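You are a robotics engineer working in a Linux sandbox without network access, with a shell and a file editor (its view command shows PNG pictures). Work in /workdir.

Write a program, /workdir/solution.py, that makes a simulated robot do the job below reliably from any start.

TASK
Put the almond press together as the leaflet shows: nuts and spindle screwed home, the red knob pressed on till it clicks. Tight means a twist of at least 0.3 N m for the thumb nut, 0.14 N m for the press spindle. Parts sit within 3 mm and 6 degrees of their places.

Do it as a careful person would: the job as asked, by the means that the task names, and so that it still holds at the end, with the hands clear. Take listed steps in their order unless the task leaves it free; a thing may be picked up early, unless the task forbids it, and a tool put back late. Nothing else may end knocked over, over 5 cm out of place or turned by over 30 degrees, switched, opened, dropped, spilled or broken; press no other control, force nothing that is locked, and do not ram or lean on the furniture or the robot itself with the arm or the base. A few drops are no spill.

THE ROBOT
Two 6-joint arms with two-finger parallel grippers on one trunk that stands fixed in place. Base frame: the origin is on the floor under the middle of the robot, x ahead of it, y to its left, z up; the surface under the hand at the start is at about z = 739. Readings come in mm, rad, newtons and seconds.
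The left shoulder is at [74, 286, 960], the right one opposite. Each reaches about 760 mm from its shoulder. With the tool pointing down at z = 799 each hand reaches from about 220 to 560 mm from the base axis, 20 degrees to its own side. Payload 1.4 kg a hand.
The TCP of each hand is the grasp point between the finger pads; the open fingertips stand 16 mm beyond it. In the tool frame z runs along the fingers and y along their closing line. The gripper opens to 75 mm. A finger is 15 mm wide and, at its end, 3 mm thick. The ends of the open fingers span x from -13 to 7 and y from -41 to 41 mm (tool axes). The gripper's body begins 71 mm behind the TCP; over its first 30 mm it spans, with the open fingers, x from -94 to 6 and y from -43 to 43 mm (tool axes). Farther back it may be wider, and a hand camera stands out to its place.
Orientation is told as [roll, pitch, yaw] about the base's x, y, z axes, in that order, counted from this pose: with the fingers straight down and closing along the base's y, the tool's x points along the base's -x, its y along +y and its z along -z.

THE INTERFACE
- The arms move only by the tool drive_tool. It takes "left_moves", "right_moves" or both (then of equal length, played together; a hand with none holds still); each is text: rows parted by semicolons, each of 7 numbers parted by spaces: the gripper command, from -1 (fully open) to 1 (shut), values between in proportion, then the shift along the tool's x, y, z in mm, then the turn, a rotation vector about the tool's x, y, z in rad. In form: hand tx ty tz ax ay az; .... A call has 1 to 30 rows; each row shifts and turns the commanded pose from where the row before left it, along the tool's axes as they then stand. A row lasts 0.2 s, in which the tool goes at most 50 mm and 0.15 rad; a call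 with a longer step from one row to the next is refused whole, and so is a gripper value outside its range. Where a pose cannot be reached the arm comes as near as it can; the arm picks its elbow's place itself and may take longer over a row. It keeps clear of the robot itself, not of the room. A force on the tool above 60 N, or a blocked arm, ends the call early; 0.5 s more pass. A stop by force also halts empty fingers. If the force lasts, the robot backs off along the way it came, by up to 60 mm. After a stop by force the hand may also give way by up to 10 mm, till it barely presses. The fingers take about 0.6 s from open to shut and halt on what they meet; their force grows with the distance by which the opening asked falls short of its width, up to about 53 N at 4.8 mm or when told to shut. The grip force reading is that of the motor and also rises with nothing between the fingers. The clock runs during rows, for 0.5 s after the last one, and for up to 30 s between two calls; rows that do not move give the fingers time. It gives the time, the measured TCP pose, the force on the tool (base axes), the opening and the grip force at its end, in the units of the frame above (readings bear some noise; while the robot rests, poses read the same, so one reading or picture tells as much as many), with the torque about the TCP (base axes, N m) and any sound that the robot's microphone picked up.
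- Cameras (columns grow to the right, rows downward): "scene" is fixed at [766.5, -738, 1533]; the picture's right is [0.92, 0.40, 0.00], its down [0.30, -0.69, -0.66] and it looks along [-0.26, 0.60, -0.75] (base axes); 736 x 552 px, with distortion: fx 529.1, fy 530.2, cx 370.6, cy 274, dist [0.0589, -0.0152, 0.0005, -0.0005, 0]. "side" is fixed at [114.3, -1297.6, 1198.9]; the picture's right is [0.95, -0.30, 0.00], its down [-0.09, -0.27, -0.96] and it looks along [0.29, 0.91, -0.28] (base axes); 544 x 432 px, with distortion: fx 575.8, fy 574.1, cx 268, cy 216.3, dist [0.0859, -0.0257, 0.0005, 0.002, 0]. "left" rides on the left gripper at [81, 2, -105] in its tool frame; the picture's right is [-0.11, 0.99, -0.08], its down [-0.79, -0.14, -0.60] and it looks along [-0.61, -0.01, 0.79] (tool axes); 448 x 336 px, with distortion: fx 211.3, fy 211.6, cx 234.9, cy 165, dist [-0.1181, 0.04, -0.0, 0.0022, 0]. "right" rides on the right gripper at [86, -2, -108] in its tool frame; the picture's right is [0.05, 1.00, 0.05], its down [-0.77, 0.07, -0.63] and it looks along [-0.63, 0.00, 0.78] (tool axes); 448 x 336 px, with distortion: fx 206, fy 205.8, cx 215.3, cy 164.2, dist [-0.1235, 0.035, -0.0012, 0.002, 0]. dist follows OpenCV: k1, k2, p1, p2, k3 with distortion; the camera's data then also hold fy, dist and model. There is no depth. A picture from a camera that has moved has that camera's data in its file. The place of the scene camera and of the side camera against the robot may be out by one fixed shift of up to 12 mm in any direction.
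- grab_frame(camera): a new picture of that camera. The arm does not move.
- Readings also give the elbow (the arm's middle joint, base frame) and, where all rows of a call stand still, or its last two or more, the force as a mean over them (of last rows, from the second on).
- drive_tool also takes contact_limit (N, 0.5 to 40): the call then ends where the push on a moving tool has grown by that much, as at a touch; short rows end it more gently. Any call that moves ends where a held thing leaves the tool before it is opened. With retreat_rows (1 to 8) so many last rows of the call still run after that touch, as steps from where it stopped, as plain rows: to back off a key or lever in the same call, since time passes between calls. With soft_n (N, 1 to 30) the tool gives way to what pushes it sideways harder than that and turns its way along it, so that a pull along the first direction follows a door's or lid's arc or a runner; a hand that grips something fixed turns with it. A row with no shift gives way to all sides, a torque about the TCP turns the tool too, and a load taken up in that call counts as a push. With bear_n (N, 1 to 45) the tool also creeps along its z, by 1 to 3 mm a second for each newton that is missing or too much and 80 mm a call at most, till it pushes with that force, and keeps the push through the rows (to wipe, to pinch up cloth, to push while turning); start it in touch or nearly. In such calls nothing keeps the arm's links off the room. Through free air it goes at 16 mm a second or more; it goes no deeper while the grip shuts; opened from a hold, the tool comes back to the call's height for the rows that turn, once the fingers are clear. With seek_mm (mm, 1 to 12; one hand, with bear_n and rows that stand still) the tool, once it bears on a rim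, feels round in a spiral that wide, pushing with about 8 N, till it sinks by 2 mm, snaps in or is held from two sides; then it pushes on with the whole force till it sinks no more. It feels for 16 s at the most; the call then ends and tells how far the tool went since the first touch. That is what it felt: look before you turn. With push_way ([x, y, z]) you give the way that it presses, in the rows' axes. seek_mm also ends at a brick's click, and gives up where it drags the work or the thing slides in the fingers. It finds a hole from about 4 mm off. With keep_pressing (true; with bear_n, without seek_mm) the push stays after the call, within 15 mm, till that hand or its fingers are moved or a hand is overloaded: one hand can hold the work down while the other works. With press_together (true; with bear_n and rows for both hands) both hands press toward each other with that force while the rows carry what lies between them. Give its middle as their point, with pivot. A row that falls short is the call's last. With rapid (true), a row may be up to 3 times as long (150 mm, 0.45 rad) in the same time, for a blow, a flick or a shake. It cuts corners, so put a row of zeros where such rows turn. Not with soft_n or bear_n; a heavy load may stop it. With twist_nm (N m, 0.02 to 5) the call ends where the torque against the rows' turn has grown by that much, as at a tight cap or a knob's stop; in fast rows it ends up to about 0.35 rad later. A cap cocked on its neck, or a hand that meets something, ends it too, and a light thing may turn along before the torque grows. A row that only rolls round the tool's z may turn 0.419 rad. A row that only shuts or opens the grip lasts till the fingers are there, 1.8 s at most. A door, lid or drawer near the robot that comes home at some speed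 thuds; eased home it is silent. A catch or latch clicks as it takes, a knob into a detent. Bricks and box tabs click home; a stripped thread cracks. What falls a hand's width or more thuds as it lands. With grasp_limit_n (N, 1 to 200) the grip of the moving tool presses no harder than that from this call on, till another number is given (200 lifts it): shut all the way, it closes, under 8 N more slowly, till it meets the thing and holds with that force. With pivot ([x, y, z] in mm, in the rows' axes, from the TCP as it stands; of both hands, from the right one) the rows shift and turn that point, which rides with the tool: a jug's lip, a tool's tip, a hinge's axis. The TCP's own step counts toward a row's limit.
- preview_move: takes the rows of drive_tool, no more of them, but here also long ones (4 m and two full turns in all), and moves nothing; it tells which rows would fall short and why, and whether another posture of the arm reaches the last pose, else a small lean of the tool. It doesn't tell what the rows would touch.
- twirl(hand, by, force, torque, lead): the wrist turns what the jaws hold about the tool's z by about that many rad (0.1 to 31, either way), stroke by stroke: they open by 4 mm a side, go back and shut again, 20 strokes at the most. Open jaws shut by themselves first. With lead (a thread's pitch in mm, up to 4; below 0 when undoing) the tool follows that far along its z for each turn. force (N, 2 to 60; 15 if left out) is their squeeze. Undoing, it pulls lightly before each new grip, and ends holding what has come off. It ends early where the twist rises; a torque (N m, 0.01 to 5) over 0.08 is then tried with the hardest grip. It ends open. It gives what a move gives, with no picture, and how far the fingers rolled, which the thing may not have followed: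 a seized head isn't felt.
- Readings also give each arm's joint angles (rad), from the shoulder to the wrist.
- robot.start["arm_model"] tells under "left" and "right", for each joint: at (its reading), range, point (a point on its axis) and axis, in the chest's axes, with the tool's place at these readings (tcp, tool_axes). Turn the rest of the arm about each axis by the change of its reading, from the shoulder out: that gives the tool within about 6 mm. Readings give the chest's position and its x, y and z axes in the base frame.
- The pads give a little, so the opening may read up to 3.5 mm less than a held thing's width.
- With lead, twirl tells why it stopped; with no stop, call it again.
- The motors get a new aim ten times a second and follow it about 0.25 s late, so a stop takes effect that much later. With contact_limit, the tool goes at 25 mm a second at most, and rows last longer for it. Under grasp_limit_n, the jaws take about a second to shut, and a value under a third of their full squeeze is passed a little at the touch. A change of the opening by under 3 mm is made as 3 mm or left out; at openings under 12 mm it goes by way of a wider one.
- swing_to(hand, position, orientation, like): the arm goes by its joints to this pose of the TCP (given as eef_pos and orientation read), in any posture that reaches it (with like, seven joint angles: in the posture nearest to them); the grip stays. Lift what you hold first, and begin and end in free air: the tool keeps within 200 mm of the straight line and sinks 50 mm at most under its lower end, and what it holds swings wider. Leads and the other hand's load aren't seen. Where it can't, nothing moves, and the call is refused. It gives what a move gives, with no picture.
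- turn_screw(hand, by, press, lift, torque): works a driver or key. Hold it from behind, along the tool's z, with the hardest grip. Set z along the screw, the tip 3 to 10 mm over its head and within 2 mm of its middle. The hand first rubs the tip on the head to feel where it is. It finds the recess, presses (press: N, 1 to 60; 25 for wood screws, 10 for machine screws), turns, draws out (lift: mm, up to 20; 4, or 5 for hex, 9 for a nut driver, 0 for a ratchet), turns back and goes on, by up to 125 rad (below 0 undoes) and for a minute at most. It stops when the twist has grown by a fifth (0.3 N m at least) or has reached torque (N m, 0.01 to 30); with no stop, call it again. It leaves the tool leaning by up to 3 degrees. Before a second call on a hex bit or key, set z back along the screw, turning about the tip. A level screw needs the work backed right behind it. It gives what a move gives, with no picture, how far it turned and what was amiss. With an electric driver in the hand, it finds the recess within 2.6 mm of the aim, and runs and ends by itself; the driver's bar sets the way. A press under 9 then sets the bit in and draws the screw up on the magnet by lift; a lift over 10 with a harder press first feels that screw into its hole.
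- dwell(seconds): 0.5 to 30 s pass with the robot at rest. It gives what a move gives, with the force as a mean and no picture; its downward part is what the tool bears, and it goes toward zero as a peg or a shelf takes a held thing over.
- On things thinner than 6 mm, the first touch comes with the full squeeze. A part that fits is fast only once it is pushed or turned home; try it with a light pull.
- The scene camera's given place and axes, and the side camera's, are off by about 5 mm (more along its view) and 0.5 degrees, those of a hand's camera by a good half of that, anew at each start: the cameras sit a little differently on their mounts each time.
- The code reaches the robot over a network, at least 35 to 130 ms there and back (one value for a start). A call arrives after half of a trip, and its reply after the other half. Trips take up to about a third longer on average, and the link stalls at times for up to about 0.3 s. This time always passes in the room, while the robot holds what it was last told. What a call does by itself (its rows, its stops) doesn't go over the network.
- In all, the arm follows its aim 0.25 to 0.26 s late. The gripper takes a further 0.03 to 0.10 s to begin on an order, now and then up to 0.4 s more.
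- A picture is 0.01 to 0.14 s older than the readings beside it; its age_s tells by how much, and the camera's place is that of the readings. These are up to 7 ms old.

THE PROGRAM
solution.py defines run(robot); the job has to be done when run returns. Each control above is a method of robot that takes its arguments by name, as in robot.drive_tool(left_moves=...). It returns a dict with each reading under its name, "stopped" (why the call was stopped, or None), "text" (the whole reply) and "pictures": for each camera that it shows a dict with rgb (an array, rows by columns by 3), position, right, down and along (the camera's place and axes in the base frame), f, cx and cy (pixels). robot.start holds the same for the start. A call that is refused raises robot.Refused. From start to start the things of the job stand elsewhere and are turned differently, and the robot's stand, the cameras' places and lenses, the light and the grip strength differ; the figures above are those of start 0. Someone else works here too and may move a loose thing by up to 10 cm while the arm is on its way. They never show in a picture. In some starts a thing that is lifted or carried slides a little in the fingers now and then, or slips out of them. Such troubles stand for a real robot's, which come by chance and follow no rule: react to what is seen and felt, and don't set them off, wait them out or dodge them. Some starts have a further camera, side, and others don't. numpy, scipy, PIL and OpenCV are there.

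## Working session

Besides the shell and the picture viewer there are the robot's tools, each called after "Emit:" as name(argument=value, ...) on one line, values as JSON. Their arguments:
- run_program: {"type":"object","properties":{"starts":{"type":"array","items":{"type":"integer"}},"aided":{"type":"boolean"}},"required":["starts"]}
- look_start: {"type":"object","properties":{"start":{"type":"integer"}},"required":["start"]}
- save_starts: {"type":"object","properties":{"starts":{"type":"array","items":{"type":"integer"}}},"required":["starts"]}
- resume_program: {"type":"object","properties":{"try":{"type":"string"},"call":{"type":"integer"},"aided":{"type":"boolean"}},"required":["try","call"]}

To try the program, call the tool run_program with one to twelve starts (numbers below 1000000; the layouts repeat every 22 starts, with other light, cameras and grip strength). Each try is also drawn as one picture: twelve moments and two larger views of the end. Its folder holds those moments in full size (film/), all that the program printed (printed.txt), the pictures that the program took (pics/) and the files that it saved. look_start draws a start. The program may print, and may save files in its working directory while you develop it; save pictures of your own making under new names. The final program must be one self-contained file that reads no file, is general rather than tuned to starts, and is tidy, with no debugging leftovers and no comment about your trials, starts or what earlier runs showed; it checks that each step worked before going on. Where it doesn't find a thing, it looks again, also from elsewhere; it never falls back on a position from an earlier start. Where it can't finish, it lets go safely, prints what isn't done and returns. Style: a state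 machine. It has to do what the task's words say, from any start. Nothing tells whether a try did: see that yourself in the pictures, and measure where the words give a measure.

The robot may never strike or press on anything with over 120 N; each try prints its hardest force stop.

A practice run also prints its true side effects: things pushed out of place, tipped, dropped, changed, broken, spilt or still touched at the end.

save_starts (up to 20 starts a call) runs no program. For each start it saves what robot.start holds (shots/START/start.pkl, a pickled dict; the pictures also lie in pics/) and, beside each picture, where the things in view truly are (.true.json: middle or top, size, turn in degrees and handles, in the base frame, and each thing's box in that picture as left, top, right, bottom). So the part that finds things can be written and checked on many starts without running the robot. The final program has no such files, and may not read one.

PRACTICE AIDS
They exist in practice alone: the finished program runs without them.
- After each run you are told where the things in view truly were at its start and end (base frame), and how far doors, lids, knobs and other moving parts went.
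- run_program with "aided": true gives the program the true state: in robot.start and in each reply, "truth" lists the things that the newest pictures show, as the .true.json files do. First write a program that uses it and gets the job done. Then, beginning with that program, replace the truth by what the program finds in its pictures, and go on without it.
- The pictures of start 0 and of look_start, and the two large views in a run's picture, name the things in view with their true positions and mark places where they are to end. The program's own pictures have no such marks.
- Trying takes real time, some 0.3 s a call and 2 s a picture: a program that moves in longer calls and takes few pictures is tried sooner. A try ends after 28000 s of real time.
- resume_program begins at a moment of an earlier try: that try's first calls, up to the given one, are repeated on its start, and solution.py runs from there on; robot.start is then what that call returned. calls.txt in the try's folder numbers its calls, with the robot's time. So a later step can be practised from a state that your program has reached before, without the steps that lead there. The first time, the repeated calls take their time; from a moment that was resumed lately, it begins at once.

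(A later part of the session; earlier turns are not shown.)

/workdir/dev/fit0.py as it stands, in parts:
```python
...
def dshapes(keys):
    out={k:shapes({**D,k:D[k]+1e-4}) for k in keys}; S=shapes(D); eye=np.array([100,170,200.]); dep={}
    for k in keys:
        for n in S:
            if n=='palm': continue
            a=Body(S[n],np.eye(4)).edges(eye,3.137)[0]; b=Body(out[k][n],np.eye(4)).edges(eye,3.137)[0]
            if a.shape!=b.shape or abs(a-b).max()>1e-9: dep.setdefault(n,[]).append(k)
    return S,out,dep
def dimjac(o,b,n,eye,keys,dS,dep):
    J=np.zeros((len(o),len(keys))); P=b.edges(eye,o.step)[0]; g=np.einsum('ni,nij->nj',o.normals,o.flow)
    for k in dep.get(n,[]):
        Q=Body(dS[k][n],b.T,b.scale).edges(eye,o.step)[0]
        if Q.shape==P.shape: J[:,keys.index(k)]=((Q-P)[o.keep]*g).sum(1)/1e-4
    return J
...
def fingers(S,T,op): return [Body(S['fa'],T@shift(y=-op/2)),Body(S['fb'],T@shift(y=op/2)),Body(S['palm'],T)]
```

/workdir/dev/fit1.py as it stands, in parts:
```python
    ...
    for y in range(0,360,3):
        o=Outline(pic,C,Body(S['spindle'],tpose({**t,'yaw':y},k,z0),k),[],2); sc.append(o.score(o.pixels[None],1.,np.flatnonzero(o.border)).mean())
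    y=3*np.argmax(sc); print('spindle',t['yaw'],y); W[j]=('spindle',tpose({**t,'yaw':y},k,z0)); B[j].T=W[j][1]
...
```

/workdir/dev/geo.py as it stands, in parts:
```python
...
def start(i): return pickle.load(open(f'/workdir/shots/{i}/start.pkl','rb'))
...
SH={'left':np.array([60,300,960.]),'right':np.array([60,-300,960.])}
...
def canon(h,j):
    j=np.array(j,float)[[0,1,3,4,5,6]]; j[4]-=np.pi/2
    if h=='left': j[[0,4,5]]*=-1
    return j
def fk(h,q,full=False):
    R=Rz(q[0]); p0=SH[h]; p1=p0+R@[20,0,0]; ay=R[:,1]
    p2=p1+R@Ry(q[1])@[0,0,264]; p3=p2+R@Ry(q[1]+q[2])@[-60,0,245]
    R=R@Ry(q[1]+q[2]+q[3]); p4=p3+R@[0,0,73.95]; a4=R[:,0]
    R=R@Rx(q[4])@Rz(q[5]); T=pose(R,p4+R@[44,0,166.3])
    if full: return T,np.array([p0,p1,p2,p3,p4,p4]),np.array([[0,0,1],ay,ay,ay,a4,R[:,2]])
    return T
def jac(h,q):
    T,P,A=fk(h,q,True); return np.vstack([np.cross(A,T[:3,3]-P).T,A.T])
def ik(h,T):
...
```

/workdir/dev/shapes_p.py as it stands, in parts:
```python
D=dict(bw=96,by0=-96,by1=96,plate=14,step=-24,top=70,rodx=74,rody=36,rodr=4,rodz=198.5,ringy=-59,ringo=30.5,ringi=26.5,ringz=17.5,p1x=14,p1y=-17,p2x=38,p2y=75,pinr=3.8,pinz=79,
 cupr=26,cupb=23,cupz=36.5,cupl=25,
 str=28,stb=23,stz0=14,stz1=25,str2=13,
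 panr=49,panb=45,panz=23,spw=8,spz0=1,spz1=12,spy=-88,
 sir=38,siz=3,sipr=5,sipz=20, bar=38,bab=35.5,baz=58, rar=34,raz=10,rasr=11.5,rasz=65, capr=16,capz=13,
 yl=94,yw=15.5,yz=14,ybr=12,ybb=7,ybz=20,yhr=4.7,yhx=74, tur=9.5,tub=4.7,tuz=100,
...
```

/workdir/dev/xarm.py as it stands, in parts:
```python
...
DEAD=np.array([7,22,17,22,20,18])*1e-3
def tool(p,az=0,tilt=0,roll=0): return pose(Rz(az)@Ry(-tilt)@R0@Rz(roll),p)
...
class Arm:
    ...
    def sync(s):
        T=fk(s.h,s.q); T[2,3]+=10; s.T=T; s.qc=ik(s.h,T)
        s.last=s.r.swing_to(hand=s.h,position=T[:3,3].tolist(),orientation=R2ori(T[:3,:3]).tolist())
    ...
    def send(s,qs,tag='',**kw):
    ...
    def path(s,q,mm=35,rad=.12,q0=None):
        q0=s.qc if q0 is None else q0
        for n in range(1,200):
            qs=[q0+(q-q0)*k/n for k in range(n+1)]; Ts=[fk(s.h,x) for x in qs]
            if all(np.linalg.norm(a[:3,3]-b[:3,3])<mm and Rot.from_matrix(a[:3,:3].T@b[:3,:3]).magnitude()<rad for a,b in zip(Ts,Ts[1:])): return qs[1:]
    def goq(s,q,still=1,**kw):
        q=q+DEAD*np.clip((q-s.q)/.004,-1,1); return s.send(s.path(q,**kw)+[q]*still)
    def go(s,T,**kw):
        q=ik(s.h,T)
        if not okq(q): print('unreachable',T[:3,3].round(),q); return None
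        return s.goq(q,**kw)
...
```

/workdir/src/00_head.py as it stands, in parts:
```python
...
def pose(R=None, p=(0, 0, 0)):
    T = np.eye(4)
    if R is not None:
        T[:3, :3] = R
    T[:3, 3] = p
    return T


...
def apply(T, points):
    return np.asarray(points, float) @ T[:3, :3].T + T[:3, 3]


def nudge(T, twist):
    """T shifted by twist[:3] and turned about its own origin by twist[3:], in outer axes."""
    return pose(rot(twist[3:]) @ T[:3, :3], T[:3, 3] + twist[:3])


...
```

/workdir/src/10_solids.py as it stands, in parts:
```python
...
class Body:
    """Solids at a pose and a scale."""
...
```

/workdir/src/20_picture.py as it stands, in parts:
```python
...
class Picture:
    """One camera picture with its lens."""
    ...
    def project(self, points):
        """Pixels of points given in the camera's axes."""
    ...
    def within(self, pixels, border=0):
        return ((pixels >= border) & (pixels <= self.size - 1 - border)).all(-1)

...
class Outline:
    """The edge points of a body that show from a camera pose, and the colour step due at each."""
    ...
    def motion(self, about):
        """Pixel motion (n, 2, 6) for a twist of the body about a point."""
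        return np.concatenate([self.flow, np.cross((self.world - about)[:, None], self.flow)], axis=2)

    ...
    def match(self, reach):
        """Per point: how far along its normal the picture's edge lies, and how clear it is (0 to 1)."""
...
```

```bash
cd /workdir; python3 - <<'E'
import pickle
pickle.dump({'f0y': 1.03, 'f0z': 14.69, 'fx': 8.87, 'f1y': 6.37, 'f1z': -14.56, 'f2y': 23.46, 'f3y': 19.95, 'fbx': -6.52, 'fb2x': -44.68,'fi0':0,'fi1':0,'fi2':0},open('dev/dims.pkl','wb'))
E
sed -i 's/o.score(o.pixels\[None\],1.,/o.score(o.pixels[o.border][None],1.,/' dev/fit1.py
export OMP_NUM_THREADS=1; time (python3 dev/fit1.py dev/cal_a.pkl 004_start11 005_start26 005_start9 > /tmp/a.txt & python3 dev/fit1.py dev/cal_b.pkl 005_start13 005_start18; wait; cat /tmp/a.txt)
```

```text
spindle -78.0 345
left [ 1.34  0.22 -0.72  0.12 -0.01  0.  ] [0.08 0.15 0.17 0.03 0.02 0.03]
right [ 5.99  3.44  3.43  0.02  0.02 -0.19] [0.13 0.17 0.14 0.01 0.02 0.03]
005_start13 [0.58 0.   0.68 0.72 0.57 0.64 0.65 0.65 0.5  0.66 0.66 0.54 0.7  0.69 0.   0.67 0.65 0.65 0.68 0.46 0.47 0.51 0.63 0.61 0.73 0.59 0.59 0.6  0.71 0.61 0.72 0.62 0.65 0.62 0.66 0.58 0.55 0.57 0.62
 0.51 0.69 0.54 0.81 0.76 0.69 0.72 0.69 0.68 0.68 0.68 0.66 0.9  0.76 0.65 0.65 0.67 0.7  0.   0.77 0.69 0.67 0.67 0.61 0.44 0.52 0.59 0.65 0.52 0.69 0.6 ]
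spindle -159.0 63
left [ 0.6   1.36 -3.69  0.04  0.06  0.15] [0.14 0.12 1.16 0.02 0.01 0.02]
right [ 1.05  0.2  -1.8   0.05 -0.01 -0.05] [0.13 0.12 0.24 0.02 0.01 0.02]
005_start18 [0.96 0.71 0.79 0.79 0.87 0.7  0.8  0.74 0.74 0.75 0.71 0.85 0.76 1.   0.71 0.57 0.87 0.66 0.73 0.93 0.93 0.65 0.8  0.79 0.98 0.79 0.82 0.8  0.   0.76 0.73 0.74 0.72 0.73 0.77 0.83 0.74 0.76 0.74
 0.75 0.77 0.74 0.68 0.71 0.69 0.71 0.72 0.72 0.7  0.72 0.71 0.72 0.73 0.71 0.59 0.72 0.65 0.58 0.7  0.33 0.44 0.41 0.42 0.61 0.4  0.35]
spindle 178.0 57
left [-2.57 -0.43 -0.95  0.04  0.08  0.22] [0.08 0.18 0.18 0.01 0.02 0.02]
right [0.38 0.56 3.74 0.01 0.07 0.08] [0.13 0.17 0.23 0.02 0.02 0.02]
004_start11 [0.71 0.68 0.67 0.73 0.69 0.71 0.71 0.65 0.35 0.38 0.39 0.44 0.45 0.44 0.57 0.6  0.64 0.69 0.7  0.68 0.69 0.65 0.68 0.76 0.73 0.68 0.86 0.62 0.84 0.78 0.78 0.86 0.54 0.55 0.48 0.83 0.63 0.78 0.44
 0.43 0.58]
spindle -73.0 57
left [ 0.53 -2.51 -4.45  0.01  0.03  0.1 ] [0.18 0.18 0.23 0.02 0.02 0.04]
right [-0.22  2.19 -4.44  0.02  0.   -0.07] [0.13 0.13 0.18 0.02 0.03 0.04]
005_start26 [0.85 0.81 0.71 0.55 0.72 0.78 0.76 0.69 0.72 0.66 0.66 0.82 0.75 0.9  0.   0.72 0.9  0.73 0.8  0.67 0.67 0.7  0.75 0.72 0.7  0.62 0.61 0.63 0.81 0.77 0.86 0.68 0.67 0.67 0.7  0.53 0.47 0.5  0.52
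 0.5  0.49 0.53 1.   0.74 0.63 0.58 0.59 0.59 0.7  0.74 0.78 0.75 0.71 0.74 0.68 0.65 0.66 0.62 0.61 0.6  0.76 0.76 0.59 0.55 0.64 0.63 0.68 0.55 0.52 0.61]
spindle 23.0 252
left [ -3.25  -1.69 -10.34  -0.03  -0.03   0.05] [0.18 0.13 0.18 0.01 0.02 0.03]
right [ 0.11  0.43 -0.57 -0.05 -0.02 -0.04] [0.18 0.17 0.15 0.01 0.01 0.02]
005_start9 [0.93 0.8  0.74 0.66 0.73 0.85 0.72 0.82 0.73 0.76 0.78 0.67 0.76 0.83 0.   0.73 0.73 0.89 0.68 0.7  0.66 0.7  0.71 0.73 0.74 0.77 0.79 0.75 0.71 0.89 0.78 0.76 0.76 0.71 0.79 0.75 0.74 0.84 0.5
 0.56 0.83 0.85 0.79 0.78 0.78 0.78 0.81 0.79 0.84 0.8  0.78 0.82 0.75 0.81 0.79 0.8  0.79 0.78 0.62 0.62 0.86 0.82 0.73 0.71 0.74 0.78 0.81 0.74]
real	0m38.272s
user	1m8.442s
sys	0m0.739s
```

```bash
cd /workdir; cat > dev/fit2.py <<'E'
exec(open('/workdir/dev/fit0.py').read())
R=sum([pickle.load(open(f,'rb')) for f in sys.argv[2:]],[])
keys=[k for k in D if k[0]!='f' and k not in('str2',)]; D0=dict(D); nk=len(keys)
for r in R:
    SS=pickle.load(open(f"runs/{r['run']}/shots.pkl",'rb')); r.setdefault('W0',list(r['W'])); r.setdefault('k0',r['k'])
    for v in r['V']: v['p']=Picture(v['cam'],SS[v['n']]['pic'])
for it,reach in enumerate(eval(sys.argv[1])):
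    S,dS,dep=dshapes(keys); HH=np.eye(nk)*1.; gg=np.array([D0[k]-D[k] for k in keys],float); res={}
    for r in R:
        no=3*len(r['W'])+1; n=no+nk; HR=np.zeros((n,n)); gR=np.zeros(n); B=[Body(S[a],T,r['k']) for a,T in r['W']]
        for j,((a,T),(_,T0)) in enumerate(zip(r['W'],r['W0'])):
            w=10/np.array([.35,.35,.005] if a not in('spindle','pan') else [2,2,.05])**2; sl=slice(3*j,3*j+3); HR[sl,sl]+=np.diag(w); gR[sl]+=w*gap(T,T0)[[0,1,5]]
        HR[no-1,no-1]=100/.001**2; gR[no-1]=HR[no-1,no-1]*(r['k0']-r['k'])
        for v in r['V']:
            v['s']=None
            if v['qual']<.5: continue
            C=v['C']; H=np.zeros((6+n,6+n)); g=np.zeros(6+n); H[:6,:6]=np.diag(1/np.array([5,5,5,.02,.02,.02])**2); ex=fingers(S,C@inv(v['M']),75) if 'M' in v else []; N=ok=0
            for j,((a,T),b) in enumerate(zip(r['W'],B)):
                if not v['p'].within(v['p'].project(apply(inv(C),T[:3,3][None])),-150)[0]: continue
                o=Outline(v['p'],C,b,[c for c in B if c is not b]+ex)
                if len(o)<5: continue
                off,cl=o.match(reach); good=((abs(off)<1.3)&(cl>.3)&o.border).sum(); 
                if good<.3*o.border.sum(): continue
                N+=o.border.sum(); ok+=good; res.setdefault(a,[]).extend(off[o.border&(cl>.3)])
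                w=cl*np.where(o.border,1,.3)/(1+(off/(.4*reach))**2); J=np.zeros((len(o),6+n))
                J[:,:6]=-np.einsum('ni,nid->nd',o.normals,o.motion(C[:3,3])); Jo=np.einsum('ni,nid->nd',o.normals,o.motion(T[:3,3])); J[:,6+3*j:9+3*j]=Jo[:,[0,1,5]]
                J[:,5+no]=(Jo[:,:3]*(o.world-T[:3,3])).sum(1)/r['k']; J[:,6+no:]=dimjac(o,b,a,C[:3,3],keys,dS,dep); H+=J.T@(J*w[:,None]); g+=J.T@(w*off)
            A=np.linalg.inv(H[:6,:6]); HR+=H[6:,6:]-H[6:,:6]@A@H[:6,6:]; gR+=g[6:]-H[6:,:6]@A@g[:6]; v['s']=(A,H[:6,6:].copy(),g[:6]); v['cov']=A; v['q2']=ok/max(N,1)
        A=np.linalg.inv(HR[:no,:no]); HH+=HR[no:,no:]-HR[no:,:no]@A@HR[:no,no:]; gg+=gR[no:]-HR[no:,:no]@A@gR[:no]; r['s']=(A,HR[:no,no:],gR[:no])
    d=np.linalg.solve(HH,gg)
    for k,x in zip(keys,d): D[k]+=x
    for r in R:
        A,H,g=r['s']; e=A@(g-H@d); r['k']+=e[-1]
        r['W']=[(a,nudge(T,np.array([e[3*j],e[3*j+1],0,0,0,e[3*j+2]]))) for j,(a,T) in enumerate(r['W'])]
        for v in r['V']:
            if v['s']: A,H,g=v['s']; v['C']=nudge(v['C'],A@(g-H@np.r_[e,d]))
    print(it,abs(d).max(),flush=True)
print({a:round(float(np.median(np.abs(x))),2) for a,x in res.items()})
print(' '.join(f'{k}={D[k]:.2f}' for k in keys)); print([(round(r['k0'],4),round(r['k'],4)) for r in R])
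pickle.dump(D,open('dev/dims.pkl','wb'))
for r in R:
    for v in r['V']: v.pop('p')
pickle.dump(R,open('dev/cal.pkl','wb'))
E
time python3 dev/fit2.py "(4,4,3,3,2,2,2)" dev/cal_a.pkl dev/cal_b.pkl
cat > /tmp/m.py <<'E'
exec(open('/workdir/dev/fit0.py').read())
R=pickle.load(open('dev/cal.pkl','rb'))
for r in R[2:3]:
    for h in('right',):
        for v in r['V']:
            if v['cam']!=h or not v['s']: continue
            T,P,A=geo.fk(h,v['q'],True); J=np.vstack([np.cross(A,v['C'][:3,3]-P).T,A.T]); Ji=np.linalg.inv(J); q=geo.ik(h,v['C']@inv(v['M']))
            if q is None: continue
            print(f"{v['tag'][:6]:6s}",v['q'],' '.join('%4.0f'%x for x in (q-v['q'])*1000),'|',' '.join('%2.0f'%x for x in 1000*np.sqrt(np.diag(Ji@v['cov']@Ji.T))),'|',' '.join('%5.1f'%x for x in gap(T,v['C']@inv(v['M']))*[1,1,1,57,57,57]),round(v['q2'],2))
E
python3 /tmp/m.py
```

```text
0 2.3841981569672797
1 1.6247279372253116
2 0.7050814310415823
3 0.5302987111791619
4 0.617469372211648
5 0.6341887750132277
6 0.6527700170487483
{'base': 0.41, 'strainer': 0.34, 'pan': 0.28, 'ram': 0.26, 'yoke': 0.26, 'tube': 0.26, 'holder': 0.23, 'cup': 0.55, 'basket': 0.41, 'knob': 0.26, 'nut': 0.3, 'sieve': 0.29, 'cap': 0.23, 'spindle': 0.53}
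bw=94.90 by0=-94.56 by1=94.88 plate=19.19 step=-26.30 top=70.15 rodx=75.11 rody=33.32 rodr=3.47 rodz=196.83 ringy=-60.39 ringo=29.79 ringi=22.39 ringz=20.25 p1x=13.29 p1y=-18.92 p2x=38.25 p2y=72.18 pinr=3.84 pinz=77.27 cupr=23.36 cupb=22.17 cupz=35.23 cupl=22.86 str=27.13 stb=26.06 stz0=13.77 stz1=23.93 panr=48.01 panb=48.19 panz=20.48 spw=7.95 spz0=0.30 spz1=10.87 spy=-87.63 sir=38.17 siz=3.22 sipr=4.29 sipz=19.52 bar=34.96 bab=34.75 baz=56.84 rar=34.11 raz=9.50 rasr=11.32 rasz=62.29 capr=15.54 capz=10.42 yl=93.85 yw=15.26 yz=12.46 ybr=12.62 ybb=4.96 ybz=18.83 yhr=4.74 yhx=73.81 tur=9.44 tub=3.83 tuz=98.91 s0r=2.57 s0z=28.00 s1r=3.18 s1z=55.39 s2r=12.95 s2z=68.86 s3r=1.50 s3z=79.25 knr=26.89 knz=13.67 nur=14.08 nuz=14.50 nuz0=5.95 nur2=8.48 nub=2.33 hl=90.97 hw=24.12 hz=27.31 hhx=62.70 hhr=5.39
[(0.9743, np.float64(0.9745)), (0.9897, np.float64(0.9895)), (0.9795, np.float64(0.9795)), (1.0137, np.float64(1.0136)), (0.9743, np.float64(0.9744))]
survey [-1.1   0.01  1.73  1.4  -0.    0.01]   39   15   -2   18   25   39 | 10 20 21 16  8 12 |   4.1   5.9  -2.0   0.9   2.1   0.0 0.89
survey [-0.29 -0.    1.76  1.39 -0.    0.01]   23   11   -5   17   26   32 |  4  7  8  6  2  5 |  -1.6   2.9  -0.5  -1.1   1.7  -0.5 0.92
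survey [ 0.6   0.01  1.74  1.4  -0.   -0.01]    2   24  -19   17   34    9 |  3  4  6  4  2  4 |   3.7  -3.2  -0.2  -2.3  -0.1  -0.3 0.91
survey [0.41 0.21 1.33 1.2  0.01 0.01]   11   18  -13   23   30    8 |  2  4  6  4  2  2 |  -1.5  -1.2  -3.7  -1.9   0.9  -0.4 0.91
survey [-0.25  0.21  1.31  1.22 -0.   -0.  ]   28   25  -27   35   42   29 |  6  9 15 11  7  5 |  -0.5   4.7  -2.4  -1.1   2.2  -0.9 0.93
rand   [-0.55 -0.49  2.13  1.04 -0.51 -0.94]   28    8   14   -6   34   41 |  3  4  4  4  3  3 |  -1.6   2.9  -7.2   0.3   2.1  -1.1 0.9
rand   [ 0.06 -0.07  1.82  1.27 -0.15 -0.59]   11   21  -13   15   26   15 |  2  5  6  4  2  3 |  -0.3  -1.2  -1.3  -1.5   1.3  -0.4 0.92
rand   [ 0.04 -0.11  1.83  0.87 -0.4  -0.69]   17   17   -2   10   33   19 |  2  4  5  4  2  2 |  -1.5   0.9  -6.9  -1.2   1.8  -0.8 0.92
rand   [-0.05  0.1   1.59  1.46 -0.    0.21]   23   24  -20   16   28   21 |  4  6  7  5  2  4 |   1.7   1.8  -1.0  -1.6   1.2   0.1 0.9
rep    [-0.05  0.1   1.58  1.46 -0.    0.2 ]   23   24  -17   22   35   25 |  4  6  7  5  2  4 |  -0.4   1.2  -1.4  -2.0   1.7  -0.0 0.92
rep    [-0.04  0.1   1.58  1.47  0.    0.22]   16   24  -21   17   29   22 |  4  6  7  5  2  4 |   1.7   0.2  -0.5  -1.6   1.1  -0.3 0.91
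rand   [-0.5  -0.08  1.85  0.99 -0.35 -0.55]   28    7    8    5   32   33 |  2  5  6  4  2  2 |  -1.5   5.8  -5.4  -0.1   2.0  -0.7 0.91
rand   [ 0.27  0.19  1.48  1.48  0.   -0.27]    9   23  -22   17   29   13 |  2  4  6  4  1  2 |   1.9  -1.3  -0.2  -1.9   0.5  -0.2 0.94
rand   [-0.61  0.02  1.62  1.47 -0.02 -0.53]   33    2    4   17   27   35 |  4  8 10  7  3  5 |  -1.4   6.6  -0.3  -0.5   2.0  -0.1 0.93
rand   [-0.45 -0.05  1.81  1.25 -0.57 -1.53]   17   13    0    9   25   27 |  3  5  6  4  2  3 |  -2.8   2.2  -5.0  -0.2   2.4  -0.5 0.89
rep    [-0.46 -0.04  1.81  1.26 -0.57 -1.54]   18   13   -2    8   24   26 |  3  5  6  4  2  3 |  -2.0   2.3  -4.3  -0.3   2.2  -0.4 0.87
rep    [-0.45 -0.05  1.8   1.25 -0.57 -1.53]   23   13    1   10   23   23 |  3  5  6  4  2  3 |  -2.5   4.3  -5.3  -0.1   2.3   0.0 0.89
rand   [-0.05  0.12  1.59  1.44  0.   -0.38]   16   15  -11   13   26   21 |  3  5  6  4  2  3 |  -0.0   0.7  -0.1  -1.4   1.0  -0.3 0.93
rand   [ 0.33 -0.08  1.75  1.48 -0.01  0.82]    8   26  -16   13   39   14 |  5  5  6  4  2  7 |   3.2  -3.4  -2.5  -2.5   0.5  -0.3 0.86
rand   [ 0.55  0.36  1.27  1.38 -0.18 -0.86]    1   25  -28   34   35    7 |  2  5  8  6  2  2 |   1.2  -5.6  -1.4  -2.6   0.6  -0.6 0.91
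rand   [ 0.87  0.18  1.58  1.15 -0.06 -0.11]   -6   19  -13   26   30   -5 |  2  3  5  4  2  3 |   3.6  -6.8  -3.0  -2.5  -0.1  -0.4 0.92
rep    [ 0.87  0.18  1.58  1.15 -0.05 -0.1 ]   -5   17  -10   25   31   -3 |  2  3  5  4  2  3 |   3.2  -6.9  -2.7  -2.5  -0.2  -0.5 0.91
rep    [ 0.87  0.18  1.58  1.15 -0.06 -0.12]    3   18  -11   24   37   -0 |  2  3  5  4  2  3 |   2.2  -5.6  -3.0  -2.7  -0.4  -0.3 0.92
thrust [ 1.02  0.8   1.41  0.9   0.   -0.01]   -2   25  -33   43   35   -2 |  1  3  5  5  3  3 |   3.9  -6.3  -1.4  -2.8  -0.7  -0.0 0.82
thrust [ 1.03  0.5   2.17 -0.11 -0.    0.  ]   -4   23   -8   18   31  -10 |  1  2  2  4  2  2 |   3.5  -8.0  -8.3  -2.5  -0.6  -0.7 0.82
press  [-0.31  0.48  1.92  0.71  0.   -0.01]   24   20  -25   30   29   25 |  2  3  4  3  3  3 |   0.5   3.8  -0.4  -1.2   1.8  -0.1 0.94
press  [-0.31  0.22  2.57 -0.23 -0.01  0.  ]   13   34  -36   44   24   20 |  2  2  6 10  4  2 |   0.1   1.1  -5.6   0.2   2.4  -0.9 0.88
spacer [ 0.4   0.99  0.68  1.43  0.   -0.  ]   10   62 -107   71   32   11 |  1  5  9  6  1  1 |   0.4   0.0  -1.9  -2.2   0.7  -0.1 0.93
spacer [ 0.4   0.44  1.8   0.31 -0.    0.  ]    9   26  -24   30   38    8 |  1  1  2  2  1  1 |  -0.5  -2.1  -6.5  -2.2   1.0  -1.0 0.93
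press  [0.09 0.84 1.24 1.02 0.   0.01]   11   27  -44   43   39   17 |  1  3  5  4  2  2 |  -0.2  -0.9  -0.0  -2.3   1.2  -0.4 0.92
press  [ 0.08  0.49  2.08 -0.02  0.   -0.  ]   17   29  -33   37   36   18 |  1  1  2  3  2  1 |  -0.3   2.1  -6.0  -1.3   1.7  -1.0 0.89
thumb  [ 0.27  0.37  2.1   0.64 -0.    0.01]    8   25  -28   28   39   12 |  1  2  3  3  1  2 |   1.7  -3.4  -0.7  -2.5   0.7  -0.3 0.93
thumb  [ 0.27  0.13  2.71 -0.3   0.   -0.  ]   10   38  -26   17   38   13 |  1  1  2  3  2  2 |   1.7  -2.6  -5.6  -1.8   1.2  -1.2 0.91
real	2m43.130s
user	5m13.612s
sys	0m0.756s
```

```bash
cd /workdir; cat > dev/fit3.py <<'E'
exec(open('/workdir/dev/fit0.py').read())
from scipy.optimize import least_squares
np.set_printoptions(precision=1)
R=pickle.load(open('dev/cal.pkl','rb'))
def grav(h,q):
    T,P,A=geo.fk(h,q,True); m=[(P[2],1.2,2),(P[3],1.,3),(P[4]+T[:3,2]*50,1.,5)]
    return np.array([sum(np.cross(p-P[j],[0,0,-9.8e-3*w])@A[j] for p,w,k in m if j<k) for j in range(6)])
def model(h,q,x):
    T=geo.fk(h,q+x[6:12]+x[12:18]*grav(h,q)+x[24:30]*(q-[0,.3,1.5,1,0,0])); S=pose(p=geo.SH[h]); return nudge(S,x[:6])@inv(S)@T@nudge(np.eye(4),x[18:24])
e=1e-6
sets={'full':[10]*3+[.03]*2+[e]+[.04]*6+[e,.01,.01,.03,.03,e]+[1.5]*3+[.005]*3+[e]*6,
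 'notilt':[10]*3+[e]*3+[.04]*6+[e,.01,.01,.03,.03,e]+[1.5]*3+[.005]*3+[e]*6,
 'gain':[10]*3+[.03]*2+[e]+[.04]*6+[e,.01,.01,.03,.03,e]+[1.5]*3+[.005]*3+[.02]*6}
for name in sys.argv[1:]:
  sg=np.array(sets[name]); print(name)
  for r in R:
    for h in('left','right'):
        V=[v for v in r['V'] if v['cam']==h and v['s'] and v['q2']>.75 and v['N']>120]
        if len(V)<15: continue
        L=[np.linalg.cholesky(np.linalg.inv(v['cov']+np.diag([.7,.7,.7,.003,.003,.003])**2)).T for v in V]
        f=lambda z:np.concatenate([l@gap(model(h,v['q'],z*sg)@v['M'],v['C']) for v,l in zip(V,L)]+[z])
        o=least_squares(f,np.zeros(30),loss='soft_l1'); x=o.x*sg
        E=np.array([gap(model(h,v['q'],x),v['C']@inv(v['M']))*[1,1,1,1e3,1e3,1e3] for v in V])
        print(r['run'][-2:],h[0],len(V),round(o.cost),'res',1.48*np.median(abs(E),0),'mnt',x[:5]*[1,1,1,1e3,1e3],'off',(x[6:12]*1e3).round().astype(int),'flex',x[13:17]*1e3,'cam',x[18:24]*[1,1,1,1e3,1e3,1e3],*([(x[24:]*1e3).round()] if name=='gain' else []))
E
python3 dev/fit3.py full notilt gain | sed 's/  */ /g'
```

```text
full
11 r 23 58 res [0.6 1.6 0.5 2.1 3.5 4.9] mnt [ 7.4 -2.6 -3.7 -2.8 -17.9] off [ -2 6 17 26 -27 -20] flex [ 0.4 -2. 12.7 6.1] cam [-0.6 -0.2 -0.4 -2.8 -5.1 -0.2]
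26 l 26 56 res [0.5 0.8 0.8 3.5 3.8 5.7] mnt [ 10.5 2.6 -4.3 5. -14.2] off [ 15 -1 -4 39 38 -56] flex [ 1. 1.5 18.5 8.3] cam [ 0.5 1.3 0.2 1. -1.9 -1. ]
26 r 32 73 res [1.1 1. 0.8 3.2 2.8 5.4] mnt [ 12.6 -0.4 -6.4 1.4 -14.7] off [ -5 0 1 52 -13 -10] flex [ 0.7 -0. 11.7 9.2] cam [-0.3 0.2 -1.5 1. -0.1 -0.3]
t9 l 29 64 res [1.2 1.2 0.7 2.6 4. 5.2] mnt [-15.3 -0.4 -1. -0.5 -15.4] off [ -3 2 2 -61 1 20] flex [ 1. -0.7 12. 28.3] cam [-0.2 1. 0. 0.8 -4.5 -0.1]
t9 r 33 57 res [0.9 1.1 0.5 4.2 2.3 3.9] mnt [ 8.7 1.5 -3.4 -0.4 -8.5] off [ 8 1 -1 31 30 12] flex [ 0.5 0.4 11.9 6.6] cam [ 0.5 1.3 -0.5 1. -5.5 -0.3]
13 l 28 45 res [0.6 0.8 0.4 2.6 3.4 3.6] mnt [-13.2 -0.5 -0.5 2.5 -18.2] off [ -2 11 -2 -48 -2 13] flex [ 0.6 -0.5 9.9 22.8] cam [-0.4 0. -0.6 -2.3 -1.5 0.2]
13 r 24 41 res [0.8 1.2 1.1 1.9 2.5 4.6] mnt [ 0.2 -0. -0.6 -1.4 -16.6] off [ 2 4 8 -9 -11 -47] flex [ 0.9 -0.4 10. 30.7] cam [-0.2 0.5 -0.9 -1.7 -2.5 -0.7]
18 l 20 34 res [0.9 1.2 0.6 3.6 2.4 6.2] mnt [ 1.2 -2.7 -3.2 -0.3 -14.5] off [ -5 13 -12 0 -17 12] flex [-0.1 2.7 8.4 10.3] cam [ 1.3 1.5 -0.8 -2.1 -6.1 -0.3]
18 r 30 66 res [0.8 1.2 1. 2.6 3.6 3.6] mnt [ 1.7 0.7 -5.1 0.8 -5. ] off [ 5 -5 -11 14 21 12] flex [ 0.7 1. 11.8 11. ] cam [-0.4 0.8 -1. 2.3 -2.4 -0.2]
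notilt
11 r 23 81 res [0.8 1.3 0.5 9. 4.9 5.1] mnt [ 7.6 -1.4 -4. -0. -0. ] off [ -3 -13 12 26 -23 -21] flex [ 0.3 -0.6 12.5 1.4] cam [-0.6 -0. -0.2 -6.1 -3.9 -0.3]
26 l 26 79 res [0.8 1. 1.2 7.4 4.4 5.2] mnt [10.1 1.9 -3.5 0. -0. ] off [ 15 -11 -16 38 33 -56] flex [ 0.8 3.8 17.1 6.6] cam [ 0.6 1. 0.2 0.5 -2.7 -0.9]
26 r 32 99 res [0.8 1.4 0.7 5.4 3.9 6.2] mnt [13.1 0.1 -6.1 -0. -0. ] off [ -4 -14 2 53 -9 -11] flex [ 0.8 -0. 11.2 7.3] cam [-0.1 0.2 -1.6 0.6 -0.7 -0.3]
t9 l 29 93 res [1.3 1.8 0.7 7. 4.5 5.2] mnt [-14.5 -0.6 -1.7 -0. -0. ] off [ -2 -15 15 -56 4 20] flex [ 1.3 -4.1 14.6 29.4] cam [ 0.3 1.1 0.1 -0.2 -4. -0.1]
t9 r 33 70 res [0.7 1.3 0.3 3.9 2.7 3.3] mnt [ 8.8 1.7 -2.7 -0. -0. ] off [ 7 -5 -3 31 30 10] flex [ 0.5 0.8 12.4 -0.1] cam [ 0.7 1.6 -0.5 2.1 -7.3 -0.4]
13 l 28 102 res [1.2 1.4 0.7 9.4 6.3 3.9] mnt [-12.5 -0.8 -1.9 0. -0. ] off [ -3 -11 12 -47 -6 13] flex [ 1. -3.3 5.6 -0.1] cam [-0.3 0.2 -1.7 -0. 1.6 0.1]
13 r 24 72 res [0.9 1.7 1.2 5.3 2.7 5.5] mnt [ 0.9 1.1 -0.4 -0. -0. ] off [ 2 -17 30 -4 -4 -48] flex [ 1.5 -5.2 15.2 37.2] cam [-0.2 0.2 0.3 -2.9 -5.3 -0.6]
18 l 20 43 res [0.9 1. 0.9 4.8 2.7 6.1] mnt [ 1.1 -3.3 -2. 0. -0. ] off [ -3 3 -19 1 -18 14] flex [-0.3 4. 9.3 -7.8] cam [ 1.4 1.3 -0.7 -3.4 -9.3 -0.3]
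18 r 30 70 res [0.8 1. 0.8 3. 2.6 3.6] mnt [ 1.9 0.8 -5.3 -0. -0. ] off [ 5 -10 -11 15 20 11] flex [ 0.8 0.9 11.4 6.1] cam [-0.3 1. -1.3 2.1 -2.6 -0.2]
gain
11 r 23 52 res [0.6 1.6 0.5 1.9 2.3 3.3] mnt [ 7.9 -2.6 -4.3 -1.9 -18.3] off [ -2 -3 21 28 -26 -20] flex [ 1.7 -3.1 8.6 4.3] cam [-0.3 -0. -0.5 -2.9 -5. -0.3] [ 2. -10. -3. -5. -4. -4.]
26 l 26 51 res [0.6 0.7 0.7 3. 3.5 3.6] mnt [ 10.2 2.8 -6.3 5.2 -14.5] off [ 15 1 -22 50 38 -57] flex [0.9 3.3 7.2 4.3] cam [ 0.7 1.4 -0.2 0.3 -0.3 -1. ] [ -1. -1. -1. -11. 1. -4.]
26 r 32 70 res [1.2 1. 0.7 2.9 3. 5.5] mnt [ 13. -0.4 -7.2 1.3 -14.7] off [ -6 -16 -6 57 -12 -10] flex [2.9 0.8 7.7 1.4] cam [-0.3 0.4 -1.5 0.6 -0.5 -0.3] [ 2. -13. 4. -2. -4. -0.]
t9 l 29 62 res [1.3 1.2 0.7 2.8 3.7 4.7] mnt [-15. -0.3 -1.1 -0.6 -15.4] off [ -4 4 2 -61 1 20] flex [ 0.6 -0.6 10.7 8.9] cam [-0. 1. -0. 0.7 -3.9 -0.1] [ 1. 3. -2. -2. -9. -3.]
t9 r 33 55 res [0.8 1.2 0.6 4.1 2.3 3.6] mnt [ 9.2 1.8 -3.8 -0.8 -8.2] off [ 8 6 -1 32 31 12] flex [-0.5 0.7 9.4 1.5] cam [ 0.7 1.2 -0.7 0.1 -5.7 -0.3] [ 2. 6. -2. -3. -1. -1.]
13 l 28 40 res [0.7 0.8 0.4 2.8 3.3 2.5] mnt [-13.3 -0.6 -0.3 2.5 -18. ] off [ -2 16 -2 -50 -2 13] flex [ 0.1 -0.5 9.8 7.3] cam [-0.1 0.1 -0.6 -2.1 -0.8 0.1] [-1. 3. -0. -0. -7. -4.]
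13 r 24 39 res [0.9 1.2 0.8 2.4 2.5 3.9] mnt [ 0.7 0.2 0.3 -1.8 -16.4] off [ 1 7 11 -13 -12 -47] flex [ 0.3 -0.3 13.3 10.2] cam [-0. 0.5 -0.5 -1.5 -2.4 -0.7] [ 2. 6. 2. 3. -10. -2.]
18 l 20 33 res [1. 1.3 0.6 3.8 2.5 4.5] mnt [ 1. -2.5 -2.7 -0.5 -14.7] off [ -5 14 -10 -3 -17 12] flex [-0.1 2.4 10.6 5.6] cam [ 1.5 1.3 -0.9 -2.1 -5.6 -0.3] [-1. -1. 1. 2. -5. -4.]
18 r 30 64 res [0.8 1.2 0.9 2.9 3.5 3.8] mnt [ 1.5 0.8 -5.8 0.8 -4.9] off [ 5 4 -20 16 20 12] flex [-0.5 2.4 6.6 -0.1] cam [-0.2 0.7 -1.4 2.4 -1.6 -0.1] [-1. 7. -2. -5. -4. -2.]
```

```bash
cd /workdir
cat > solution.py <<'E'
import sys,time; sys.path.insert(0,'/workdir/dev')
from xarm import *
def run(robot):
    v={271.1:0,302.7:1,291.2:2,326.8:3}[robot.start['left_eef_pos'][0]]
    A=Arm(robot,'right'); A.sync(); A.go(tool([330,-330,960]),still=3); rng=np.random.default_rng(v); q0=A.q
    if v==0:
        for sg in(1,-1):
            A.goq(A.q+sg*.04,still=3)
            for k in range(22): A.send([A.qc+sg*.002],'inc')
        for sg in(1,-1):
            A.goq(A.q+sg*.04,still=3)
            for k in range(12): A.send([A.qc+sg*.002*j for j in range(1,5)],'ramp')
    if v in(1,2):
        for k in range(110):
            q=A.q; sg=np.where(abs(q-q0)>.05,np.sign(q0-q),rng.choice([-1,1],6)); a=sg*rng.uniform(.6,2.6,6)*DEAD
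            A.send([q+a]*v+[q]*1,'pulse'); A.log[-1]+=(q,a)
    if v==3:
        for k in range(36):
            q=q0+rng.uniform(-.05,.05,6); n=(6,10,14)[k%3]
            A.send(A.path(q)+[q+(-1)**j*DEAD*f for j,f in enumerate(np.linspace(2,.7,n))]+[q],'deg%d'%n,rapid=True)
    pickle.dump(A.log,open('log.pkl','wb'))
E
```

```text
(no output)
```

Emit:
run_program(starts=[0,1,2,3], aided=true)

```text
start 0: the program ran to its end; ended at 77 s after 74 calls; force stops 0; side effects: none; picture: runs/006_start0/film.png
truly, at the start (base frame, mm): press base middle [476.0, -94.0, 839.0], turned -166.0 degrees; catch cup middle [309.0, -40.0, 757.0], turned 131.0 degrees; cup strainer middle [254.0, 220.0, 752.0], turned -147.0 degrees; drip pan middle [413.0, 134.0, 751.0], turned -70.0 degrees; sieve plate middle [290.0, 366.0, 749.0], turned 52.0 degrees; pulp basket middle [429.0, 373.0, 768.0], turned -8.0 degrees; press ram middle [589.0, 248.0, 772.0], turned -91.0 degrees; thrust cap middle [690.0, -434.0, 746.0], turned -46.0 degrees; press yoke middle [465.0, -355.0, 749.0], turned -73.0 degrees; spacer tube middle [585.0, -302.0, 794.0], turned -168.0 degrees; spacer tube middle [590.0, -365.0, 794.0], turned -8.0 degrees; press spindle middle [643.0, -159.0, 750.0], turned -49.0 degrees; press knob middle [372.0, -398.0, 747.0], turned 142.0 degrees; thumb nut middle [377.0, -314.0, 747.0], turned 87.0 degrees; thumb nut middle [576.0, -518.0, 747.0], turned 36.0 degrees; spindle holder middle [590.0, -365.0, 753.0], turned -85.0 degrees
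truly, at the end (base frame, mm): press base middle [476.0, -94.0, 839.0], turned -166.0 degrees; catch cup middle [309.0, -40.0, 757.0], turned 131.0 degrees; cup strainer middle [254.0, 220.0, 752.0], turned -147.0 degrees; drip pan middle [413.0, 134.0, 751.0], turned -70.0 degrees; sieve plate middle [290.0, 366.0, 749.0], turned 52.0 degrees; pulp basket middle [429.0, 373.0, 768.0], turned -8.0 degrees; press ram middle [589.0, 248.0, 772.0], turned -91.0 degrees; thrust cap middle [690.0, -434.0, 746.0], turned -46.0 degrees; press yoke middle [465.0, -355.0, 749.0], turned -73.0 degrees; spacer tube middle [585.0, -302.0, 794.0], turned -168.0 degrees; spacer tube middle [590.0, -365.0, 794.0], turned -8.0 degrees; press spindle middle [643.0, -159.0, 750.0], turned -49.0 degrees; press knob middle [372.0, -398.0, 747.0], turned 142.0 degrees; thumb nut middle [377.0, -314.0, 747.0], turned 87.0 degrees; thumb nut middle [576.0, -518.0, 747.0], turned 36.0 degrees; spindle holder middle [590.0, -365.0, 753.0], turned -85.0 degrees

start 1: the program ran to its end; ended at 112 s after 112 calls; force stops 0; side effects: none; picture: runs/006_start1/film.png
truly, at the start (base frame, mm): press base middle [517.0, -262.0, 846.0], turned 79.0 degrees; catch cup middle [276.0, -217.0, 764.0], turned -13.0 degrees; cup strainer middle [500.0, 150.0, 758.0], turned -10.0 degrees; drip pan middle [450.0, -29.0, 757.0], turned -118.0 degrees; sieve plate middle [582.0, 246.0, 755.0], turned 28.0 degrees; pulp basket middle [659.0, -68.0, 774.0], turned 49.0 degrees; press ram middle [572.0, 74.0, 778.0], turned -34.0 degrees; thrust cap middle [382.0, -457.0, 752.0], turned 163.0 degrees; press yoke middle [225.0, -721.0, 755.0], turned -170.0 degrees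; spacer tube middle [577.0, -457.0, 801.0], turned 170.0 degrees; spacer tube middle [571.0, -520.0, 801.0], turned -178.0 degrees; press spindle middle [362.0, -618.0, 756.0], turned 0.0 degrees; press knob middle [314.0, -98.0, 753.0], turned -28.0 degrees; thumb nut middle [248.0, -322.0, 753.0], turned -81.0 degrees; thumb nut middle [413.0, -633.0, 753.0], turned 179.0 degrees; spindle holder middle [571.0, -520.0, 760.0], turned -96.0 degrees
truly, at the end (base frame, mm): press base middle [517.0, -262.0, 846.0], turned 79.0 degrees; catch cup middle [276.0, -217.0, 764.0], turned -13.0 degrees; cup strainer middle [500.0, 150.0, 758.0], turned -10.0 degrees; drip pan middle [450.0, -29.0, 757.0], turned -118.0 degrees; sieve plate middle [582.0, 246.0, 755.0], turned 28.0 degrees; pulp basket middle [659.0, -68.0, 774.0], turned 49.0 degrees; press ram middle [572.0, 74.0, 778.0], turned -34.0 degrees; thrust cap middle [382.0, -457.0, 752.0], turned 163.0 degrees; press yoke middle [225.0, -721.0, 755.0], turned -170.0 degrees; spacer tube middle [577.0, -457.0, 801.0], turned 170.0 degrees; spacer tube middle [571.0, -520.0, 801.0], turned -178.0 degrees; press spindle middle [362.0, -618.0, 756.0], turned 0.0 degrees; press knob middle [314.0, -98.0, 753.0], turned -28.0 degrees; thumb nut middle [248.0, -322.0, 753.0], turned -81.0 degrees; thumb nut middle [413.0, -633.0, 753.0], turned 179.0 degrees; spindle holder middle [571.0, -520.0, 760.0], turned -96.0 degrees

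start 2: the program crashed; ended at 8 s after 7 calls; force stops 0; side effects: none; picture: runs/006_start2/film.png
truly, at the start (base frame, mm): press base middle [475.0, -108.0, 839.0], turned 173.0 degrees; catch cup middle [389.0, 57.0, 761.0], turned 80.0 degrees; cup strainer middle [420.0, -354.0, 755.0], turned 169.0 degrees; drip pan middle [568.0, 121.0, 754.0], turned -88.0 degrees; sieve plate middle [531.0, -548.0, 753.0], turned -9.0 degrees; pulp basket middle [519.0, 394.0, 771.0], turned -90.0 degrees; press ram middle [434.0, 264.0, 774.0], turned -9.0 degrees; thrust cap middle [404.0, -435.0, 749.0], turned -39.0 degrees; press yoke middle [506.0, -383.0, 753.0], turned -89.0 degrees; spacer tube middle [567.0, -352.0, 796.0], turned -137.0 degrees; spacer tube middle [572.0, -412.0, 796.0], turned -29.0 degrees; press spindle middle [658.0, -293.0, 753.0], turned 155.0 degrees; press knob middle [343.0, -477.0, 750.0], turned 59.0 degrees; thumb nut middle [308.0, 345.0, 751.0], turned -178.0 degrees; thumb nut middle [363.0, 133.0, 751.0], turned -94.0 degrees; spindle holder middle [572.0, -412.0, 757.0], turned -85.0 degrees
truly, at the end (base frame, mm): press base middle [475.0, -108.0, 839.0], turned 173.0 degrees; catch cup middle [389.0, 57.0, 761.0], turned 80.0 degrees; cup strainer middle [420.0, -354.0, 755.0], turned 169.0 degrees; drip pan middle [568.0, 121.0, 754.0], turned -88.0 degrees; sieve plate middle [531.0, -548.0, 753.0], turned -9.0 degrees; pulp basket middle [519.0, 394.0, 771.0], turned -90.0 degrees; press ram middle [434.0, 264.0, 774.0], turned -9.0 degrees; thrust cap middle [404.0, -435.0, 749.0], turned -39.0 degrees; press yoke middle [506.0, -383.0, 753.0], turned -89.0 degrees; spacer tube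 middle [567.0, -352.0, 796.0], turned -137.0 degrees; spacer tube middle [572.0, -412.0, 796.0], turned -29.0 degrees; press spindle middle [658.0, -293.0, 753.0], turned 155.0 degrees; press knob middle [343.0, -477.0, 750.0], turned 59.0 degrees; thumb nut middle [308.0, 345.0, 751.0], turned -178.0 degrees; thumb nut middle [363.0, 133.0, 751.0], turned -94.0 degrees; spindle holder middle [572.0, -412.0, 757.0], turned -85.0 degrees
Traceback (most recent call last):
  File "solution.py", line 16, in run
    A.send([q+a]*v+[q]*1,'pulse'); A.log[-1]+=(q,a)
    ~~~~~~^^^^^^^^^^^^^^^^^^^^^^^
  File "/workdir/dev/xarm.py", line 23, in send
    s.last=s.r.drive_tool(**{s.h+'_moves':';'.join(rows)},**kw)
           ~~~~~~~~~~~~~~^^^^^^^^^^^^^^^^^^^^^^^^^^^^^^^^^^^^^^
Refused: row 1 steps farther than a row can; nothing moved

start 3: the program ran to its end; ended at 112 s after 38 calls; force stops 0; side effects: none; picture: runs/006_start3/film.png
truly, at the start (base frame, mm): press base middle [553.0, -74.0, 845.0], turned -110.0 degrees; catch cup middle [381.0, -170.0, 766.0], turned -98.0 degrees; cup strainer middle [326.0, -82.0, 760.0], turned -78.0 degrees; drip pan middle [467.0, 135.0, 759.0], turned 99.0 degrees; sieve plate middle [411.0, -385.0, 758.0], turned 162.0 degrees; pulp basket middle [618.0, 157.0, 776.0], turned 115.0 degrees; press ram middle [502.0, 266.0, 780.0], turned -46.0 degrees; thrust cap middle [308.0, -347.0, 755.0], turned -19.0 degrees; press yoke middle [676.0, -282.0, 758.0], turned -97.0 degrees; spacer tube middle [530.0, -224.0, 802.0], turned -154.0 degrees; spacer tube middle [516.0, -283.0, 802.0], turned 45.0 degrees; press spindle middle [291.0, -298.0, 759.0], turned 129.0 degrees; press knob middle [443.0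, 442.0, 756.0], turned 80.0 degrees; thumb nut middle [383.0, -9.0, 756.0], turned 142.0 degrees; thumb nut middle [289.0, -199.0, 756.0], turned -12.0 degrees; spindle holder middle [516.0, -283.0, 762.0], turned -103.0 degrees
truly, at the end (base frame, mm): press base middle [553.0, -74.0, 845.0], turned -110.0 degrees; catch cup middle [381.0, -170.0, 766.0], turned -98.0 degrees; cup strainer middle [326.0, -82.0, 760.0], turned -78.0 degrees; drip pan middle [467.0, 135.0, 759.0], turned 99.0 degrees; sieve plate middle [411.0, -385.0, 758.0], turned 162.0 degrees; pulp basket middle [618.0, 157.0, 776.0], turned 115.0 degrees; press ram middle [502.0, 266.0, 780.0], turned -46.0 degrees; thrust cap middle [308.0, -347.0, 755.0], turned -19.0 degrees; press yoke middle [676.0, -282.0, 758.0], turned -97.0 degrees; spacer tube middle [530.0, -224.0, 802.0], turned -154.0 degrees; spacer tube middle [516.0, -283.0, 802.0], turned 45.0 degrees; press spindle middle [291.0, -298.0, 759.0], turned 129.0 degrees; press knob middle [443.0, 442.0, 756.0], turned 80.0 degrees; thumb nut middle [383.0, -9.0, 756.0], turned 142.0 degrees; thumb nut middle [289.0, -199.0, 756.0], turned -12.0 degrees; spindle holder middle [516.0, -283.0, 762.0], turned -103.0 degrees
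```

```bash
cd /workdir; cat > /tmp/m.py <<'E'
import sys; sys.path.insert(0,'dev')
from geo import *
np.set_printoptions(precision=1,suppress=True,linewidth=250); h='right'
def Q(r):
    q=canon(h,r[h+'_joint angles']); J=jac(h,q)[:3]; e=r[h+'_eef_pos']-fk(h,q)[:3,3]
    return q+J.T@np.linalg.solve(J@J.T+np.eye(3)*200**2,e)
L=[pickle.load(open(glob.glob(f'runs/006_start{i}/log.pkl')[0],'rb')) for i in range(4)]
for tag in('inc','ramp'):
    l=[x for x in L[0] if x[0]==tag]; E=np.array([(Q(x[2])-x[1])*1e3 for x in l]).round().astype(int)
    for j in range(6): print(tag,j,' '.join(map(str,E[:,j])))
for i in(1,2):
    l=[x for x in L[i] if x[0]=='pulse']; a=np.array([x[4] for x in l])*1e3; d=np.array([Q(x[2])-x[3] for x in l])*1e3
    for j in range(5):
        o=np.argsort(a[:,j])[::3]; print(i,j,' '.join('%d:%d'%(round(a[k,j]),round(d[k,j])) for k in o))
for n in(6,10,14):
    l=[x for x in L[3] if x[0]=='deg%d'%n]; E=np.array([(Q(x[2])-x[1])*1e3 for x in l]); P=np.array([x[2][h+'_eef_pos']-fk(h,x[1])[:3,3] for x in l]); print(n,E.mean(0),E.std(0),P.mean(0),P.std(0))
E
python3 /tmp/m.py
```

```text
Traceback (most recent call last):
  File "/tmp/m.py", line 7, in <module>
    L=[pickle.load(open(glob.glob(f'runs/006_start{i}/log.pkl')[0],'rb')) for i in range(4)]
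                        ~~~~~~~~~~~~~~~~~~~~~~~~~~~~~~~~~~~~~~~^^^
IndexError: list index out of range
```

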